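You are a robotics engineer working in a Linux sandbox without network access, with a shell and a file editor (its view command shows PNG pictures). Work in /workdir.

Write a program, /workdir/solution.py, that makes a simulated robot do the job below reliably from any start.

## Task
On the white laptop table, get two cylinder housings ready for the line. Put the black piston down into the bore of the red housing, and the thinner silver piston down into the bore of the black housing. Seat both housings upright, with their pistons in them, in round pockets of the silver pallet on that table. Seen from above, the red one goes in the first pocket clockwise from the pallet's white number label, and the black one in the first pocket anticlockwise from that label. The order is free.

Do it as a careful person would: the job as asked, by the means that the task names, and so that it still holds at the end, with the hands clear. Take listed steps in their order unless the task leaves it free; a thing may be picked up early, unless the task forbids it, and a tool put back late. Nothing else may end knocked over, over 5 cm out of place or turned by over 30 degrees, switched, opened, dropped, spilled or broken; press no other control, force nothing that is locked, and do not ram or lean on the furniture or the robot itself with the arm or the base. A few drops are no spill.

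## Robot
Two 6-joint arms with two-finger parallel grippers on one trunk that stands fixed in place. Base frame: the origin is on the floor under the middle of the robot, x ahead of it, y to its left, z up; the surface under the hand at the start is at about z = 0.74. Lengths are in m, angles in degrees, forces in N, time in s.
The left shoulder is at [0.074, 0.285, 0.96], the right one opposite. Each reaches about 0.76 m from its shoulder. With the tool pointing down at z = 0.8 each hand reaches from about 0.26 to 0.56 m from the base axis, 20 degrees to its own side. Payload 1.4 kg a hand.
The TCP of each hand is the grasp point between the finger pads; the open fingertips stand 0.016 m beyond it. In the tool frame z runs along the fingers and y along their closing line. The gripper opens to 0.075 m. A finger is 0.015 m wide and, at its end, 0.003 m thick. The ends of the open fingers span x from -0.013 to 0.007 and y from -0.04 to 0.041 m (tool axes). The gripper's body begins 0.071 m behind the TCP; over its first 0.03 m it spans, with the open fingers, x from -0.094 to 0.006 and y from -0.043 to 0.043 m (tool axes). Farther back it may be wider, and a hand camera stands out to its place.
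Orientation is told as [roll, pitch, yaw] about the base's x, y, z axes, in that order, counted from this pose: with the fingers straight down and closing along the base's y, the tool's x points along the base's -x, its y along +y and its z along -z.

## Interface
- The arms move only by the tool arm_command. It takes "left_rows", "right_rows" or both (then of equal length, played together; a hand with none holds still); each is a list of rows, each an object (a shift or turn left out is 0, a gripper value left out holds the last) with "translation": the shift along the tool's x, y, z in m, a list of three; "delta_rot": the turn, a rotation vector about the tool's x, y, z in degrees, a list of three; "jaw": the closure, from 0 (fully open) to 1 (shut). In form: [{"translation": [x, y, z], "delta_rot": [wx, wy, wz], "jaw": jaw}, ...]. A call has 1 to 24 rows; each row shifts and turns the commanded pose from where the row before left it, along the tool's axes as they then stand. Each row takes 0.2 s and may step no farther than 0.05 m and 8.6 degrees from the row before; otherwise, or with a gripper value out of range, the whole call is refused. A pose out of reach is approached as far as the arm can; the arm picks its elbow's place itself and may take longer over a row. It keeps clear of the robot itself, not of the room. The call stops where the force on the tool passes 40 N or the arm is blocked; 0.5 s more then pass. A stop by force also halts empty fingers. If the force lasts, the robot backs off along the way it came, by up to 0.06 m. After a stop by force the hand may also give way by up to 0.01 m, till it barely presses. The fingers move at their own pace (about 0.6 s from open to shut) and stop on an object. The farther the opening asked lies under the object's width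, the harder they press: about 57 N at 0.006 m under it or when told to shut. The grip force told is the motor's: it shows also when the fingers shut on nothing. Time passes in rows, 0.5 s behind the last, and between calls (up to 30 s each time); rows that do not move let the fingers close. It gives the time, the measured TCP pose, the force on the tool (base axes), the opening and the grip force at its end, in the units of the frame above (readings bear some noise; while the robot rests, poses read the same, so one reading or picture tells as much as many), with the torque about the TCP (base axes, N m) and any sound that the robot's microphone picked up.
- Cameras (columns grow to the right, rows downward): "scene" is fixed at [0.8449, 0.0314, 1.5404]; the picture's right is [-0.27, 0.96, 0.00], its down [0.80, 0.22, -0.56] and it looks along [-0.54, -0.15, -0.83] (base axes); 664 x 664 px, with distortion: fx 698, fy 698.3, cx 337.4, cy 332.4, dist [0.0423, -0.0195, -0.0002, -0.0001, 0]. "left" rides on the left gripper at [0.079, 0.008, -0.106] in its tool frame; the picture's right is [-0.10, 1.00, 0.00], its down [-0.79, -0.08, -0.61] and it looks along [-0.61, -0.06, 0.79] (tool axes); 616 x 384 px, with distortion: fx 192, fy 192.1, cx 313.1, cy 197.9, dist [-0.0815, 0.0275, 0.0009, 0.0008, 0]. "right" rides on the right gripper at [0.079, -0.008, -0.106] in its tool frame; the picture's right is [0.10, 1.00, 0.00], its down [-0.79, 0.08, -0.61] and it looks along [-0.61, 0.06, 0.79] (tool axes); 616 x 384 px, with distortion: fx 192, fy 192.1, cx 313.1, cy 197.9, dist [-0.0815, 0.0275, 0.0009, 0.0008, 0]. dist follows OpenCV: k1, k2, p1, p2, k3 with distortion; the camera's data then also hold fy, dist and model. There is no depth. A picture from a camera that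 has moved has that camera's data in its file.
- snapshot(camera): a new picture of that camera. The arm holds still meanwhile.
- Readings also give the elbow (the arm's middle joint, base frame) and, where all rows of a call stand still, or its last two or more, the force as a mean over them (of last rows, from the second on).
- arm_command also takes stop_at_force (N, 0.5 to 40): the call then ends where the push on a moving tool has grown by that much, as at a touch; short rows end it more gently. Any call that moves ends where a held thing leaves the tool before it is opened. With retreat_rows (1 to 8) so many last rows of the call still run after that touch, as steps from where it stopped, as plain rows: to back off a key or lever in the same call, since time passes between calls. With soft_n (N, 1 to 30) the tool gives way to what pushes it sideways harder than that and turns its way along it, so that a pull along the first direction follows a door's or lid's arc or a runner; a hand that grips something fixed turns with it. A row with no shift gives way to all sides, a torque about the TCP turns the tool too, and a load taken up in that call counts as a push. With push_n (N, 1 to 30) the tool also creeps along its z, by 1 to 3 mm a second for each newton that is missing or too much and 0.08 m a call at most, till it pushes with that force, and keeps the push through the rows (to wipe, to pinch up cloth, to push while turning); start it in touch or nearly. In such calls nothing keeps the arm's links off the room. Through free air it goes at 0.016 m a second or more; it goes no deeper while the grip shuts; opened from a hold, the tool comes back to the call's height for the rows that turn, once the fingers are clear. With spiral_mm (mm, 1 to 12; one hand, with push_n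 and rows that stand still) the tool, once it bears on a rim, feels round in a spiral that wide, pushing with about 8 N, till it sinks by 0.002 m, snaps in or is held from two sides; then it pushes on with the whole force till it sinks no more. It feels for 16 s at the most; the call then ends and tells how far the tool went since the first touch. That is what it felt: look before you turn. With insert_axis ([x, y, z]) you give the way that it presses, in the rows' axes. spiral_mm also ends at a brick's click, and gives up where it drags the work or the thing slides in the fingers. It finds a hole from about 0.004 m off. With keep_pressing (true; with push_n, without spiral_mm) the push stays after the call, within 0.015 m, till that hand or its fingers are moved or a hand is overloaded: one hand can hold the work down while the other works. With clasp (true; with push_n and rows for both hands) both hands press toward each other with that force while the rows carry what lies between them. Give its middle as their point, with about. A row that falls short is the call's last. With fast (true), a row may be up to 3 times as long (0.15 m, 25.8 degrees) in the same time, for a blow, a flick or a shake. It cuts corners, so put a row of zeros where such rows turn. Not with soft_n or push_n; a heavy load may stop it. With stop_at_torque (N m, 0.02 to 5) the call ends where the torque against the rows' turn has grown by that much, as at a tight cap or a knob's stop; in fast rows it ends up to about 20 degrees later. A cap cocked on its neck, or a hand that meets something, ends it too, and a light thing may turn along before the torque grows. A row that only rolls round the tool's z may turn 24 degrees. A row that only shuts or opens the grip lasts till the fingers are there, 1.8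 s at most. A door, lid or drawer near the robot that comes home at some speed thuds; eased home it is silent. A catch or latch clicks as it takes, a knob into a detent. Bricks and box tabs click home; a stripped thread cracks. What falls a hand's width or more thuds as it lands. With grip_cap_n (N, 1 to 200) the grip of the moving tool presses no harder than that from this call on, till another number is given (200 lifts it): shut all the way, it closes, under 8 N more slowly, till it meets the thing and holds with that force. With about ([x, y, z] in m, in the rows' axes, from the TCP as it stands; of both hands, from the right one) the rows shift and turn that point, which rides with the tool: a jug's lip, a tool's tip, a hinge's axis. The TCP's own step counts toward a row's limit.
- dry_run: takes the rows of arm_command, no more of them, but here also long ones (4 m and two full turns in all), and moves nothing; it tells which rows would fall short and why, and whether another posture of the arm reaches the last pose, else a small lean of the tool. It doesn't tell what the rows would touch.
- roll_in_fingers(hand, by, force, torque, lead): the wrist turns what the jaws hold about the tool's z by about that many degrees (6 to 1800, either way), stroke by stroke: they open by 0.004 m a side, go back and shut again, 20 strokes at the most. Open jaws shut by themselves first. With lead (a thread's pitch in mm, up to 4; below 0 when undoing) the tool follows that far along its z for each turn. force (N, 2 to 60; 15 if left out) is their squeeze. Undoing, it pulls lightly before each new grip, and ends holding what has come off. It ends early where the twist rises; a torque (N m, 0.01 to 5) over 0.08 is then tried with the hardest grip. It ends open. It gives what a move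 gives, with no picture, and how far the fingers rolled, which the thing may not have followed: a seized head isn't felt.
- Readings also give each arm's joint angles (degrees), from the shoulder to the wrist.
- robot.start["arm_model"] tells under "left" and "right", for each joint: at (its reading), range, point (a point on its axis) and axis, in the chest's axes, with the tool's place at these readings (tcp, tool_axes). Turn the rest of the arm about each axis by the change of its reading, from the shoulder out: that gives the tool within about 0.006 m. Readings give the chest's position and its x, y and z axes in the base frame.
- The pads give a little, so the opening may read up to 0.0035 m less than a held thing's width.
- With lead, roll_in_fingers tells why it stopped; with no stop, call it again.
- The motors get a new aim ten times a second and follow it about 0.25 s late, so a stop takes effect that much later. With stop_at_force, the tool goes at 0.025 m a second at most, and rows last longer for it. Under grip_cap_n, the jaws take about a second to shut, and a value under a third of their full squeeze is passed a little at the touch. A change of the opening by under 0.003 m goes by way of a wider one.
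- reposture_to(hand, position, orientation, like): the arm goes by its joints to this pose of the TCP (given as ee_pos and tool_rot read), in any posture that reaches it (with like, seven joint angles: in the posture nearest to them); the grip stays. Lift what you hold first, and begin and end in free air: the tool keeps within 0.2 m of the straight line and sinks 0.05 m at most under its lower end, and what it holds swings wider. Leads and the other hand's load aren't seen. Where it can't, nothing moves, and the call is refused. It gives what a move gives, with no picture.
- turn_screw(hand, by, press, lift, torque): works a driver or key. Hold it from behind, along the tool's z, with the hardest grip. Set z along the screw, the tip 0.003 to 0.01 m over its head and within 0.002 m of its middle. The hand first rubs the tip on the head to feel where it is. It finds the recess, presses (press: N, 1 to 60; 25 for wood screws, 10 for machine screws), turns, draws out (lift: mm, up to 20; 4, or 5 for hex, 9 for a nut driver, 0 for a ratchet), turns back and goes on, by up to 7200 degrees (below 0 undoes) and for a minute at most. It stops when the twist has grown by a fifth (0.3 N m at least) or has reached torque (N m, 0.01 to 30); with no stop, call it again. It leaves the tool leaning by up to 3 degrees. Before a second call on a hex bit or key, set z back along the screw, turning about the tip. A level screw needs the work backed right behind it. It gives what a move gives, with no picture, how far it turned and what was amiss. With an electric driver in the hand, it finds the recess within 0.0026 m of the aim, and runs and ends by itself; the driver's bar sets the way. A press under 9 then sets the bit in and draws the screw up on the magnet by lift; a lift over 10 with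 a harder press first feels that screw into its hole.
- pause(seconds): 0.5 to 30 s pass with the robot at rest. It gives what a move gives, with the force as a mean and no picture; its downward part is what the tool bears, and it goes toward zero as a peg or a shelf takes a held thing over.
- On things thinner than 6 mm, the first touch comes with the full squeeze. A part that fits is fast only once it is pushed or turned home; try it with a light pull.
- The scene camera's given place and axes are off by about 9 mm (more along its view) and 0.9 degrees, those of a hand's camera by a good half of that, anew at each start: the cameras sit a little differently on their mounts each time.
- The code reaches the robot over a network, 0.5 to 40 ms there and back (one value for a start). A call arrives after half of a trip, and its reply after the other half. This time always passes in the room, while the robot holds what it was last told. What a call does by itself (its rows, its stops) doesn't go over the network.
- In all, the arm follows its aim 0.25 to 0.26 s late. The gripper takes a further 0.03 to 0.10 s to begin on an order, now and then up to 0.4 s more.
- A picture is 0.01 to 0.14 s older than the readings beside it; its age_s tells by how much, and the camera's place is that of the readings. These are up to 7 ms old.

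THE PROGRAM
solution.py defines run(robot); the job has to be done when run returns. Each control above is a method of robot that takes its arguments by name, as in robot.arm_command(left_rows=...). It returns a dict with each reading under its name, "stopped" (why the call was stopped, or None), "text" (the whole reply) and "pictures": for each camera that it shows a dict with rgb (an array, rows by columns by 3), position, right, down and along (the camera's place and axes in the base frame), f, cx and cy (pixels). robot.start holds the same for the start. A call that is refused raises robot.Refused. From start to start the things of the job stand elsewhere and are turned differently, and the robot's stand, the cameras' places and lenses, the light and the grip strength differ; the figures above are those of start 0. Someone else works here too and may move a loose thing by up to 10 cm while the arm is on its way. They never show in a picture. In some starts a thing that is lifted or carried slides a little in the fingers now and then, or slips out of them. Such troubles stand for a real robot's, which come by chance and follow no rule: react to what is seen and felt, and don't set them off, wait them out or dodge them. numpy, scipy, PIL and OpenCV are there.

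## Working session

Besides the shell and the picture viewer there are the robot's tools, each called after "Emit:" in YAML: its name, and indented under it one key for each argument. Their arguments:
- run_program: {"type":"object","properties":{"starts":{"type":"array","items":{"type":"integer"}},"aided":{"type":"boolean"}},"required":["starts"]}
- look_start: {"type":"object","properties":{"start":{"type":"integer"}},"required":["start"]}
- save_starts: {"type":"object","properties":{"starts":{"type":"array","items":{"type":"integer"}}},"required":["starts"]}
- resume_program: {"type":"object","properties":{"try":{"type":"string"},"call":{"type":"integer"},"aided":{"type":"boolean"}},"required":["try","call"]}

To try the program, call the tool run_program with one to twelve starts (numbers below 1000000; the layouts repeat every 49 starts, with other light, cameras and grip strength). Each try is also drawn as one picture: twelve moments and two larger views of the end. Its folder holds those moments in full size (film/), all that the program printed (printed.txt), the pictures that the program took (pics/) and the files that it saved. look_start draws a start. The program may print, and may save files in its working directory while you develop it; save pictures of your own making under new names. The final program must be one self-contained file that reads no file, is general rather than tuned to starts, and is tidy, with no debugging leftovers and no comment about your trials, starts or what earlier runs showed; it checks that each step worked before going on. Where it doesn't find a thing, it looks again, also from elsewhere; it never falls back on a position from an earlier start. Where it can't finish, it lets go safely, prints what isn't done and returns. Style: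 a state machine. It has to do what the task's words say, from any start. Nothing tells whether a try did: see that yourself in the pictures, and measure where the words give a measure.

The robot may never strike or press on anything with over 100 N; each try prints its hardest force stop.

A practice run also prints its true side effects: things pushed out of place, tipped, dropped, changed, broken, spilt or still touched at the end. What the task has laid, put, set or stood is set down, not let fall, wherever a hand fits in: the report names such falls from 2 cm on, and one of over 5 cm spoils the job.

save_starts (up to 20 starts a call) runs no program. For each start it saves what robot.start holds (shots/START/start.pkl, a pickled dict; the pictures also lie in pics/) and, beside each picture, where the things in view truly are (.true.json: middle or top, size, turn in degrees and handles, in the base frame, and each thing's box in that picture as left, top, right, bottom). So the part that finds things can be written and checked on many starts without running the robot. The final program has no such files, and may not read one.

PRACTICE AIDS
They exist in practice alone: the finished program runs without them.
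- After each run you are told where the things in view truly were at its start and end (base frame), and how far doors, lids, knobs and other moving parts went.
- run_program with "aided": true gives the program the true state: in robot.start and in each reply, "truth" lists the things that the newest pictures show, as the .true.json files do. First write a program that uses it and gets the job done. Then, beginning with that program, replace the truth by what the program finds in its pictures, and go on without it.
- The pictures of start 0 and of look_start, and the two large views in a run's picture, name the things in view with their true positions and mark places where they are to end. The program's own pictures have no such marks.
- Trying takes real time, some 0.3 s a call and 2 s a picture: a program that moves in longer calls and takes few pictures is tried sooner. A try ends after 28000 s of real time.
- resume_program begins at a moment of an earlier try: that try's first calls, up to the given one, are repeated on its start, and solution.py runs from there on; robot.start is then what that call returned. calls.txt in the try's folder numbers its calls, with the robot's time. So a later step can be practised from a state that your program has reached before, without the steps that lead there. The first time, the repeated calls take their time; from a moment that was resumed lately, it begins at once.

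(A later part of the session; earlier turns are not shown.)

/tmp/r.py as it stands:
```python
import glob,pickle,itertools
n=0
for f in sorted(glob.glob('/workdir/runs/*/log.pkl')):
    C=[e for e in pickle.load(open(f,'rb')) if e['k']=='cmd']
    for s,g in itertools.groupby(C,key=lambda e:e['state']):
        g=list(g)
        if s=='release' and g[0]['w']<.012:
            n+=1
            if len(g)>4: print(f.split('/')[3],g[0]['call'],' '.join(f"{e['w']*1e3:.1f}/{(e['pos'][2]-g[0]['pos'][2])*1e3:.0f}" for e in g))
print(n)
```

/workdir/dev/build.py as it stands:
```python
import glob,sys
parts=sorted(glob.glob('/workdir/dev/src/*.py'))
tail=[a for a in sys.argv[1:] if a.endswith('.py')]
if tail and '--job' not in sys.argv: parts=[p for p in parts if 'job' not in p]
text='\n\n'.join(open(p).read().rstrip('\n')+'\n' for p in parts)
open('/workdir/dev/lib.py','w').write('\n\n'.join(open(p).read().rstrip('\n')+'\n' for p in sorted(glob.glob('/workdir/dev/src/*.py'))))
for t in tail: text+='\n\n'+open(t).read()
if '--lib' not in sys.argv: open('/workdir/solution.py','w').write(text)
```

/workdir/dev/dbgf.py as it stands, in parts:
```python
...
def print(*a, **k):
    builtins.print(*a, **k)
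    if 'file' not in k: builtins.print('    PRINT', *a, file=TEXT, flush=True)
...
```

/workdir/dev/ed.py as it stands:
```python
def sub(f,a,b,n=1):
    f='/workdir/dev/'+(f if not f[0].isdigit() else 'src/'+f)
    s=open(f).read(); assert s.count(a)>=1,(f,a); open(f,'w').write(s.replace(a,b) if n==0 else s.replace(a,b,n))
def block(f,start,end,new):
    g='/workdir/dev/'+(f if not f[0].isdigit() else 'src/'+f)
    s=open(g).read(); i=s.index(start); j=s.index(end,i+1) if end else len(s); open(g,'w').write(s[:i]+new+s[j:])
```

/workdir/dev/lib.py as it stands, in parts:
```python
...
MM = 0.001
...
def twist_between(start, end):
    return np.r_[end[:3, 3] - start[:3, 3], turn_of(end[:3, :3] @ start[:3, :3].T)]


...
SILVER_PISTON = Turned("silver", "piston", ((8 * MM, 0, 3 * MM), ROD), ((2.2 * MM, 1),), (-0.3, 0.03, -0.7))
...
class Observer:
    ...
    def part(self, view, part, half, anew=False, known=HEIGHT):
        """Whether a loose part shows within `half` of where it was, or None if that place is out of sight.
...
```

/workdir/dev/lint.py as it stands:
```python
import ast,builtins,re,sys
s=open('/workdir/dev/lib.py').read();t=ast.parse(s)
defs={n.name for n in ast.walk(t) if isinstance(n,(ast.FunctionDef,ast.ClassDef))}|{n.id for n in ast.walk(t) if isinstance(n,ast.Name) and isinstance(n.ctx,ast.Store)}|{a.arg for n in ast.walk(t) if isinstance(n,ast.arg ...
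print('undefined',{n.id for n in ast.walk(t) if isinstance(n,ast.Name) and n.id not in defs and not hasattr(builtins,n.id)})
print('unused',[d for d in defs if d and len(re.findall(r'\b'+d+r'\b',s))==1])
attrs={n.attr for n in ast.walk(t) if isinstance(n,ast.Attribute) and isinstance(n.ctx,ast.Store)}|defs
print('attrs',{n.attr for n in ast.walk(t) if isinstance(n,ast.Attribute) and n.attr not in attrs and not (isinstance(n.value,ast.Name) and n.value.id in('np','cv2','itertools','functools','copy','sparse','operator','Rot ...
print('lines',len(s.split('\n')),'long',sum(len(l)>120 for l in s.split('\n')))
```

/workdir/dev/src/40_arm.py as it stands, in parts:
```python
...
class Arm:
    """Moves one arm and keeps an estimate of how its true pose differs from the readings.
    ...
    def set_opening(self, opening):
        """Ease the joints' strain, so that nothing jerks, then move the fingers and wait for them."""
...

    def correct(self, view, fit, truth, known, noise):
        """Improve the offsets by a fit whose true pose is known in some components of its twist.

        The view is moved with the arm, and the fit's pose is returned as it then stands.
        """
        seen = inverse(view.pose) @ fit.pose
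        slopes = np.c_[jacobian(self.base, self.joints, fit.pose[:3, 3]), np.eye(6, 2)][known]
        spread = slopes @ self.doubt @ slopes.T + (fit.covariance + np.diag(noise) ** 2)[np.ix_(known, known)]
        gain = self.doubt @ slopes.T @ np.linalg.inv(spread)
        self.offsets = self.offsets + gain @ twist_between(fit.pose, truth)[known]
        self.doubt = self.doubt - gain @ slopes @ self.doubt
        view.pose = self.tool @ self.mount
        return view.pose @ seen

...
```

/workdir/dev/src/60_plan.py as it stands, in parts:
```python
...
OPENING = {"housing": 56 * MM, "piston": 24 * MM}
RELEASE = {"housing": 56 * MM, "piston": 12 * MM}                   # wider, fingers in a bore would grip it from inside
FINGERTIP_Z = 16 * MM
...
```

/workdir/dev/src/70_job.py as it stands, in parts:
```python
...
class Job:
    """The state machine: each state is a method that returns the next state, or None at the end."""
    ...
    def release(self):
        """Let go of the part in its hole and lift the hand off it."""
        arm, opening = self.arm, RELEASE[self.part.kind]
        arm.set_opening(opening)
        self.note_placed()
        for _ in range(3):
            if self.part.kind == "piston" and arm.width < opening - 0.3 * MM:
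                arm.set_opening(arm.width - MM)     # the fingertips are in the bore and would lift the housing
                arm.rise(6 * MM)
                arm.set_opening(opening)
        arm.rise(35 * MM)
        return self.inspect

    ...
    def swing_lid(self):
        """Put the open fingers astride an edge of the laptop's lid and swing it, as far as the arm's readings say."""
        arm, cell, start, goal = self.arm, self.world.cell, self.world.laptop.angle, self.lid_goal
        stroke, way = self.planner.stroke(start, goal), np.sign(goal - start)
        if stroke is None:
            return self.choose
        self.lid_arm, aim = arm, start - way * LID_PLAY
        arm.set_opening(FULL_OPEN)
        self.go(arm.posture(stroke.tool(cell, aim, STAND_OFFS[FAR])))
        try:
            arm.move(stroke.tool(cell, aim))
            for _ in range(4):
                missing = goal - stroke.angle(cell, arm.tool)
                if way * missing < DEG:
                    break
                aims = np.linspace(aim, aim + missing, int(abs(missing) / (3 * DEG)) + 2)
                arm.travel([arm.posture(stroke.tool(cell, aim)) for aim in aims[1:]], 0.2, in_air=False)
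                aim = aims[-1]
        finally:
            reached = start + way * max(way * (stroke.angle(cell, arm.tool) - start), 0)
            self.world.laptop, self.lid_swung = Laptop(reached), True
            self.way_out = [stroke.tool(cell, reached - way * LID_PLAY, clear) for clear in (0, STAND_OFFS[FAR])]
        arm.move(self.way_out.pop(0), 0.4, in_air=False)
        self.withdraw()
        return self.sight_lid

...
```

```bash
cd /workdir/dev; sed -i "s/if e\['k'\]=='cmd'/if isinstance(e,dict) and e.get('k')=='cmd'/; s#runs/\*/#runs/0[3-9]*/#" /tmp/r.py; python /tmp/r.py; sed -n '108,122p' ../runs/059_start338/calls.txt | awk '{printf "%s:%s%s ", $1,$2,substr($4,1,1)}'; python - <<'E'
import cv2,numpy as np
d='/workdir/runs/059_start338/pics/'
ims=[]
for n in '134_right 138_right 141_right 181_right 199_right 201_right 205_right 207_right 209_right 213_right'.split():
    im=cv2.imread(d+n+'.png')[110:230,255:375]
    im=cv2.resize((255*(im/255)**.55).astype(np.uint8),(300,300),interpolation=cv2.INTER_CUBIC);cv2.putText(im,n,(3,14),0,.5,(0,255,255),1);ims.append(im)
cv2.imwrite('/tmp/p338b.png',np.vstack([np.hstack(ims[i:i+5]) for i in (0,5)]))
E
```

```text
035_start172 98 7.4/0 11.0/1 11.0/1 8.0/1 11.0/1 9.6/7 9.6/7 12.5/7 12.5/41
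035_start176 93 7.1/0 11.1/0 11.1/0 7.8/1 10.9/1 10.9/4 10.9/4 11.4/4 11.4/3 10.6/4 10.6/9 10.6/8 14.5/8 11.8/8 11.8/40
035_start202 98 7.5/0 10.0/0 10.1/0 10.1/0 7.2/1 7.8/0 12.9/5 9.0/3 12.2/4 12.2/38
035_start203 115 7.4/0 10.7/0 10.8/0 12.5/2 9.2/2 9.2/10 9.2/10 12.1/10 12.1/43
036_start207 132 7.4/0 10.8/0 10.8/1 11.2/1 8.8/5 8.8/5 12.0/5 12.0/39
036_start211 196 7.5/0 11.5/0 11.5/0 11.1/1 11.1/6 11.1/5 11.8/6 11.8/40
037_start225 101 7.6/0 9.5/0 9.6/1 9.6/1 7.5/1 7.6/5 9.0/5 12.3/5 12.3/37
041_start249 121 7.6/0 11.3/0 11.3/0 10.0/0 10.0/9 10.0/9 11.9/8 11.9/46
041_start251 123 7.3/0 11.5/1 11.6/1 10.9/1 11.0/3 11.0/3 11.9/2 11.9/34
041_start253 149 7.6/0 11.3/-0 11.3/-0 10.7/-0 10.7/6 10.7/6 17.4/5 11.3/6 11.3/5 9.9/5 9.9/10 9.9/10 11.8/10 11.8/46
041_start303 148 7.9/0 11.6/0 11.6/0 10.8/0 10.8/8 10.8/8 11.7/8 11.7/45
044_start266 122 7.5/0 10.5/-0 10.5/-0 7.4/-1 7.8/-1 7.7/2 9.1/0 11.3/1 11.3/1 10.9/-0 12.5/4 10.2/3 12.4/2 12.4/35
045_start268 108 7.1/0 10.8/0 10.8/0 7.6/1 10.9/1 9.9/7 9.9/6 11.5/6 11.5/6 10.8/6 10.8/9 10.8/8 11.7/8 11.7/42
045_start268 147 7.3/0 11.6/-0 11.6/0 10.5/0 10.5/8 10.5/8 11.5/8 11.5/8 10.6/8 10.6/16 10.6/16 11.8/16 11.8/53
045_start269 93 7.3/0 11.2/1 11.2/1 13.5/2 10.3/2 10.3/5 10.3/4 12.1/5 12.1/39
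045_start270 97 7.4/0 10.3/0 10.3/0 10.3/0 8.8/0 8.7/7 8.7/7 11.4/7 11.4/7 10.4/7 10.4/14 10.4/15 12.1/15 12.1/48
045_start276 163 7.2/0 11.3/1 11.4/1 10.3/1 10.3/5 10.3/5 12.2/4 12.2/38
045_start278 183 7.8/0 11.4/0 11.4/0 10.7/0 10.7/10 10.7/10 11.5/10 11.5/11 10.4/11 10.4/20 10.4/21 12.4/21 12.4/60
046_start279 173 7.4/0 11.1/0 11.1/-0 7.9/-0 10.9/-1 9.5/5 9.5/3 12.5/3 12.5/35
046_start287 157 7.1/0 11.1/1 11.1/0 7.6/0 9.7/1 9.7/5 9.7/4 11.9/3 11.9/38
050_start534 106 7.3/0 10.8/0 10.8/1 7.7/0 7.7/0 12.7/3 9.4/2 12.5/2 12.5/35
051_start318 103 7.3/0 10.7/1 10.7/1 7.9/1 11.0/1 10.1/6 10.1/5 12.2/5 12.2/38
051_start514 120 6.9/0 11.4/0 11.4/0 9.8/2 9.8/5 9.8/4 11.9/4 11.9/36
051_start547 115 7.2/0 11.0/0 11.0/0 7.5/0 9.3/1 9.3/7 9.3/7 11.8/7 11.8/44
051_start547 155 7.3/0 11.6/1 11.6/2 10.5/2 10.5/7 10.5/7 14.2/7 11.5/7 11.5/7 10.7/7 10.7/12 10.7/12 11.7/12 11.7/48
051_start581 184 7.2/0 9.5/-0 9.6/-0 9.6/-0 7.6/-0 8.1/5 8.1/5 12.2/5 12.2/36
053_start136 199 7.1/0 11.1/2 11.1/2 11.1/2 9.6/1 9.6/7 9.6/7 12.1/7 12.1/43
053_start24 111 7.3/0 10.9/0 10.9/0 10.9/0 8.0/0 11.5/0 8.0/1 8.0/1 12.9/5 9.6/4 12.0/4 12.0/38
053_start38 170 7.3/0 10.0/1 10.0/1 10.0/1 7.6/2 9.2/3 9.2/8 9.2/8 12.2/8 12.2/46
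053_start5 227 7.5/0 11.5/0 11.5/0 10.5/1 10.5/10 10.5/11 11.6/11 11.6/10 10.6/10 10.6/21 10.6/21 11.8/21 11.8/59
057_start514 106 7.6/0 10.2/1 10.2/1 10.4/1 7.9/1 9.6/3 9.6/7 9.6/6 12.6/6 12.6/39
058_start599 138 7.8/0 11.6/0 11.6/0 10.2/1 10.2/5 10.2/5 12.1/5 12.1/38
058_start599 178 7.0/0 11.0/0 11.0/0 11.0/0 7.6/0 11.0/0 7.9/0 11.2/0 9.6/2 9.6/8 9.6/8 12.5/9 12.4/42
286
108:192.3a 109:194.2a 110:194.2s 111:199.7a 112:204.8a 113:204.8s 114:207.4a 115:208.7a 116:208.7s 117:211.2a 118:213.2a 119:215.0a 120:216.9a 121:220.8a 122:221.5a 
```

View /tmp/p338b.png

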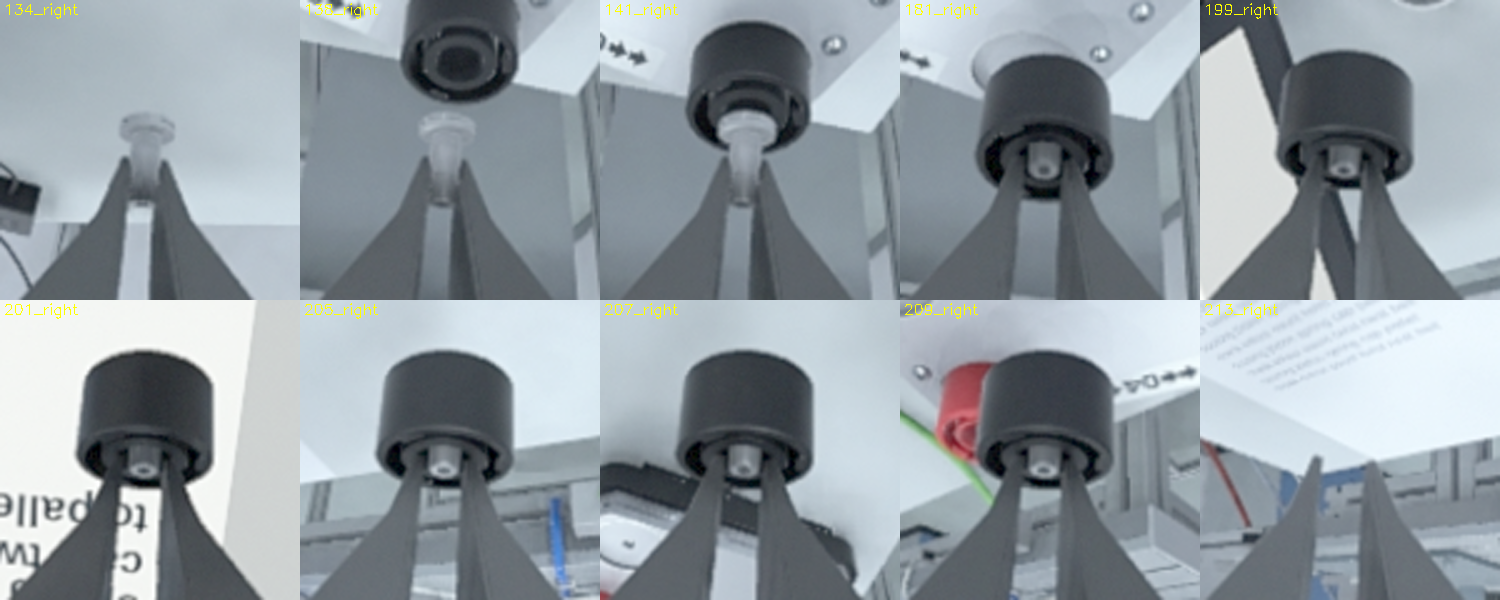

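```bash
cd /workdir/dev; cat > /tmp/e.py <<'E'
from ed import *
sub('70_job.py','''            if self.part.kind == "piston" and arm.width < opening - 0.3 * MM:
                arm.set_opening(arm.width - MM)     # the fingertips are in the bore and would lift the housing
''','''            if self.part.kind == "piston" and arm.width < opening - 0.6 * MM:
                arm.set_opening(0)                  # the fingertips are in the bore; open, they would lift the housing
''')
sub('60_plan.py','''"piston": 12 * MM}                   #''','''"piston": 12.5 * MM}                 #''')
sub('40_arm.py','def correct(self, view, fit, truth, known, noise):','def correct(self, view, fit, expected, known, noise):')
sub('40_arm.py','twist_between(fit.pose, truth)','twist_between(fit.pose, expected)')
E
PYTHONPATH=.:$PYTHONPATH python /tmp/e.py; cat > rel.py <<'E'
def run(robot):
    import pickle
    s = dict(robot.start)
    side = 'right' if s['right_width'] < s['left_width'] else 'left'
    def snap(tag):
        r = robot.snapshot(camera=side)
        print(tag, [(t['name'], t['centre'], t['tilt']) for t in r['truth'] if t['name'] in ('small piston', 'small-bore housing') and t['centre'][2] < .9][:3])
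        return r
    r = snap('before')
    class R:
        start = {**s, 'pictures': r['pictures']}; Refused = robot.Refused
        arm_command = staticmethod(lambda **k: (lambda q: (print(f"{q[side + '_width'] * 1e3:.1f}/{q[side + '_ee_pos'][2] * 1e3:.0f}/{q[side + '_grip_force']:.0f}N", q['stopped'] or '', end=' '), q)[1])(robot.arm_command(**k)))
    R.start.setdefault('arm_model', {side: {'point': [[0.074, 0.285 if side == 'left' else -0.285, 0]]}})
    J = Job.__new__(Job); J.arm = Arm(R, side); J.part = SILVER_PISTON; J.note_placed = lambda: None
    J.release()
    snap('after')
E
python build.py rel.py --job
```

```text
(no output)
```

Emit:
resume_program:
  try: "059_start338"
  call: 122
  aided: true

```text
start 338: the program ran to its end; ended at 235 s after 19 calls; force stops 0; side effects: none; picture: runs/060_start338/film.png
truly, at the start (base frame, m): large piston middle [0.554, -0.272, 0.752], turned 47.0 degrees; housing red top [0.612, -0.131, 0.743], turned 105.0 degrees; small piston middle [0.511, -0.375, 0.752], turned 0.0 degrees; housing black top [0.4, -0.131, 0.75], turned -90.0 degrees; large-bore housing middle [0.612, -0.131, 0.752], turned 95.0 degrees; fourth pocket of pallet 04 top [0.456, 0.038, 0.777], turned 32.0 degrees; small-bore housing middle [0.4, -0.134, 0.759], turned 3.0 degrees; second pocket of pallet 04 top [0.398, 0.133, 0.777], turned 32.0 degrees; carrier pallet middle [0.397, 0.068, 0.76], turned 32.0 degrees; network plug tab middle [0.308, -0.215, 0.765], turned to -0.0 degrees (shut 0.0, open 18.0); network plug middle [0.309, -0.214, 0.754], turned -137.0 degrees; network lead middle [0.481, -0.049, 0.746]; large-bore housing middle [0.481, -0.339, 0.752], turned 135.0 degrees; laptop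 lid middle [0.323, -0.518, 0.869], turned to 125.1 degrees (shut 0.0, open 135.0); laptop middle [0.192, -0.378, 0.752], turned -137.0 degrees; air pressure knob middle [0.751, 0.126, 0.943], turned to 180.0 degrees (shut 0.0, open 240.0)
truly, at the end (base frame, m): large piston middle [0.503, -0.196, 0.752], turned 47.0 degrees; housing red top [0.458, 0.044, 0.78], turned 129.0 degrees; small piston middle [0.404, 0.139, 0.792], turned 128.0 degrees; housing black top [0.404, 0.14, 0.78], turned -16.0 degrees; large-bore housing middle [0.458, 0.044, 0.789], turned 119.0 degrees; fourth pocket of pallet 04 top [0.458, 0.043, 0.777], turned 29.0 degrees; small-bore housing middle [0.404, 0.14, 0.789], turned 78.0 degrees; second pocket of pallet 04 top [0.404, 0.14, 0.777], turned 29.0 degrees; carrier pallet middle [0.401, 0.076, 0.76], turned 29.0 degrees; network lead middle [0.489, -0.069, 0.754]; air pressure knob middle [0.751, 0.126, 0.943], turned to 180.0 degrees (shut 0.0, open 240.0); teaching pin middle [0.758, 0.088, 0.805], turned 135.0 degrees; network plug tab middle [0.314, -0.217, 0.765], turned to -0.0 degrees (shut 0.0, open 18.0); network plug middle [0.314, -0.216, 0.754], turned -138.0 degrees
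truly, parts that move: network plug tab turns from 0 (shut) to 18 (open) degrees: -0 at the start, -0 to -0 on the way, -0 at the end; laptop lid turns from 0 (shut) to 135 (open) degrees: 125.1 at the start, 125.1 to 126.1 on the way, 126.1 at the end; air pressure knob turns from 0 (shut) to 240 (open) degrees: 180 at the start, 180 to 180 on the way, 180 at the end
before [('small piston', [0.404, 0.141, 0.802], 7), ('small-bore housing', [0.404, 0.14, 0.789], 0), ('small piston', [0.827, -0.012, 0.818], 0)]
7.2/817/33N  10.7/817/0N  10.7/817/0N  10.7/818/0N  7.4/818/41N  7.4/818/41N  7.4/820/41N  7.4/819/41N  11.0/819/0N  11.0/819/0N  11.0/819/0N  7.3/819/39N  7.3/819/38N  7.3/823/38N  7.3/822/38N  12.1/822/0N  12.1/850/0N  after [('small piston', [0.404, 0.139, 0.792], 0), ('small-bore housing', [0.404, 0.14, 0.789], 0)]
```

Emit:
resume_program:
  try: "037_start225"
  call: 101
  aided: true

```text
start 225: the program ran to its end; ended at 154 s after 19 calls; force stops 0; side effects: none; picture: runs/061_start225/film.png
truly, at the start (base frame, m): large piston middle [0.683, -0.202, 0.752], turned -72.0 degrees; housing red top [0.675, -0.276, 0.743], turned 120.0 degrees; small piston middle [0.547, -0.356, 0.752], turned -123.0 degrees; housing black top [0.61, -0.344, 0.743], turned 53.0 degrees; large-bore housing middle [0.675, -0.276, 0.752], turned 110.0 degrees; fourth pocket of pallet 04 top [0.449, -0.05, 0.777], turned -34.0 degrees; small-bore housing middle [0.61, -0.344, 0.752], turned 147.0 degrees; second pocket of pallet 04 top [0.512, 0.042, 0.777], turned -34.0 degrees; network plug tab middle [0.379, -0.285, 0.765], turned to -0.0 degrees (shut 0.0, open 18.0); network plug middle [0.379, -0.285, 0.754], turned -137.0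 degrees; carrier pallet middle [0.453, 0.016, 0.76], turned -34.0 degrees; laptop middle [0.263, -0.448, 0.752], turned -137.0 degrees; laptop lid middle [0.394, -0.588, 0.869], turned to 125.1 degrees (shut 0.0, open 135.0); network lead middle [0.549, -0.116, 0.745]; large-bore housing middle [0.552, -0.41, 0.752], turned 135.0 degrees
truly, at the end (base frame, m): large piston middle [0.683, -0.202, 0.752], turned -72.0 degrees; housing red top [0.45, -0.049, 0.78], turned 150.0 degrees; small piston middle [0.511, 0.041, 0.792], turned -74.0 degrees; housing black top [0.511, 0.041, 0.78], turned 93.0 degrees; large-bore housing middle [0.45, -0.049, 0.789], turned 140.0 degrees; fourth pocket of pallet 04 top [0.449, -0.05, 0.777], turned -34.0 degrees; small-bore housing middle [0.511, 0.041, 0.789], turned -173.0 degrees; second pocket of pallet 04 top [0.512, 0.042, 0.777], turned -34.0 degrees; carrier pallet middle [0.453, 0.016, 0.76], turned -34.0 degrees; network lead middle [0.549, -0.116, 0.745]; air pressure knob middle [0.822, 0.055, 0.943], turned to 180.0 degrees (shut 0.0, open 240.0); teaching pin middle [0.829, 0.018, 0.805], turned 135.0 degrees; network plug tab middle [0.379, -0.285, 0.765], turned to -0.0 degrees (shut 0.0, open 18.0); network plug middle [0.379, -0.285, 0.754], turned -137.0 degrees; small piston middle [0.898, -0.083, 0.818], turned 135.0 degrees; large piston middle [0.917, -0.063, 0.818], turned 135.0 degrees
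truly, parts that move: network plug tab turns from 0 (shut) to 18 (open) degrees: -0 at the start, -0 to -0 on the way, -0 at the end; laptop lid turns from 0 (shut) to 135 (open) degrees: 125.1 at the start, 125.1 to 125.1 on the way, 125.1 at the end; air pressure knob turns from 0 (shut) to 240 (open) degrees: 180 at the start, 180 to 180 on the way, 180 at the end
before [('small piston', [0.512, 0.042, 0.799], 7), ('small-bore housing', [0.511, 0.042, 0.789], 0), ('small piston', [0.898, -0.083, 0.818], 0)]
7.5/823/31N  9.6/823/0N  9.7/823/0N  9.7/823/0N  7.2/823/48N  7.2/823/48N  7.2/826/49N  7.2/825/48N  10.7/826/0N  10.7/826/0N  10.7/826/0N  7.1/826/44N  7.1/826/45N  7.1/830/44N  7.1/829/44N  12.3/829/0N  12.3/864/0N  after [('small piston', [0.511, 0.041, 0.792], 0), ('small-bore housing', [0.511, 0.041, 0.789], 0), ('small piston', [0.898, -0.083, 0.818], 0)]
```

Emit:
resume_program:
  try: "057_start514"
  call: 106
  aided: true

```text
start 514: the program ran to its end; ended at 131 s after 5 calls; force stops 0; side effects: housing red is still touched; picture: runs/062_start514/film.png
truly, at the start (base frame, m): large piston middle [0.741, -0.13, 0.752], turned -40.0 degrees; housing red top [0.561, -0.257, 0.743], turned -174.0 degrees; small piston middle [0.535, -0.322, 0.752], turned -43.0 degrees; housing black top [0.605, -0.325, 0.743], turned -173.0 degrees; large-bore housing middle [0.561, -0.257, 0.752], turned 176.0 degrees; fourth pocket of pallet 04 top [0.399, -0.168, 0.777], turned -43.0 degrees; small-bore housing middle [0.605, -0.325, 0.752], turned -79.0 degrees; second pocket of pallet 04 top [0.475, -0.087, 0.777], turned -43.0 degrees; carrier pallet middle [0.412, -0.104, 0.76], turned -43.0 degrees; network plug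 tab middle [0.379, -0.285, 0.765], turned to -0.0 degrees (shut 0.0, open 18.0); network plug middle [0.379, -0.285, 0.754], turned -137.0 degrees; laptop middle [0.263, -0.448, 0.752], turned -137.0 degrees; network lead middle [0.549, -0.116, 0.745]; laptop lid middle [0.394, -0.588, 0.869], turned to 125.1 degrees (shut 0.0, open 135.0); large-bore housing middle [0.552, -0.41, 0.752], turned 135.0 degrees
truly, at the end (base frame, m): large piston middle [0.741, -0.13, 0.752], turned -40.0 degrees; housing red top [0.391, -0.171, 0.835], turned -157.0 degrees; small piston middle [0.535, -0.322, 0.752], turned -43.0 degrees; housing black top [0.476, -0.087, 0.78], turned -155.0 degrees; large-bore housing middle [0.393, -0.17, 0.845], turned -167.0 degrees; fourth pocket of pallet 04 top [0.399, -0.168, 0.777], turned -43.0 degrees; small-bore housing middle [0.476, -0.087, 0.789], turned -61.0 degrees; second pocket of pallet 04 top [0.475, -0.087, 0.777], turned -43.0 degrees; carrier pallet middle [0.412, -0.104, 0.76], turned -43.0 degrees; network plug tab middle [0.379, -0.285, 0.765], turned to -0.0 degrees (shut 0.0, open 18.0); network plug middle [0.379, -0.285, 0.754], turned -137.0 degrees; network lead middle [0.549, -0.116, 0.745]; large-bore housing middle [0.552, -0.41, 0.752], turned 135.0 degrees; laptop middle [0.263, -0.448, 0.752], turned -137.0 degrees; laptop lid middle [0.394, -0.588, 0.869], turned to 125.1 degrees (shut 0.0, open 135.0)
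truly, parts that move: network plug tab turns from 0 (shut) to 18 (open) degrees: -0 at the start, -0 to -0 on the way, -0 at the end; laptop lid turns from 0 (shut) to 135 (open) degrees: 125.1 at the start, 125.1 to 125.1 on the way, 125.1 at the end
before [('small piston', [0.535, -0.322, 0.752], 0), ('small-bore housing', [0.476, -0.087, 0.789], 0)]
38.9/819/30N  38.9/819/30N  38.9/855/30N  after [('small piston', [0.535, -0.322, 0.752], 0), ('small-bore housing', [0.476, -0.087, 0.789], 0)]
```

```bash
cd /workdir/dev; cat > /tmp/e.py <<'E'
from ed import *
sub('70_job.py','''        for _ in range(3):
            if self.part.kind == "piston" and arm.width''','''        for _ in range(4):
            if self.part.kind == "piston" and arm.width''')
E
PYTHONPATH=.:$PYTHONPATH python /tmp/e.py; python build.py; python lint.py | tail -1; diff ../solution.py bak/solution_clean_059.py; cp ../solution.py bak/solution_clean_063.py; cp -r src bak/src_063
```

```text
lines 2496 long 0
874c874
<     def correct(self, view, fit, expected, known, noise):
---
>     def correct(self, view, fit, truth, known, noise):
883c883
<         self.offsets = self.offsets + gain @ twist_between(fit.pose, expected)[known]
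---
>         self.offsets = self.offsets + gain @ twist_between(fit.pose, truth)[known]
1215c1215
< RELEASE = {"housing": 56 * MM, "piston": 12.5 * MM}                 # wider, fingers in a bore would grip it from inside
---
> RELEASE = {"housing": 56 * MM, "piston": 12 * MM}                   # wider, fingers in a bore would grip it from inside
2314,2316c2314,2316
<         for _ in range(4):
<             if self.part.kind == "piston" and arm.width < opening - 0.6 * MM:
<                 arm.set_opening(0)                  # the fingertips are in the bore; open, they would lift the housing
---
>         for _ in range(3):
>             if self.part.kind == "piston" and arm.width < opening - 0.3 * MM:
>                 arm.set_opening(arm.width - MM)     # the fingertips are in the bore and would lift the housing
```

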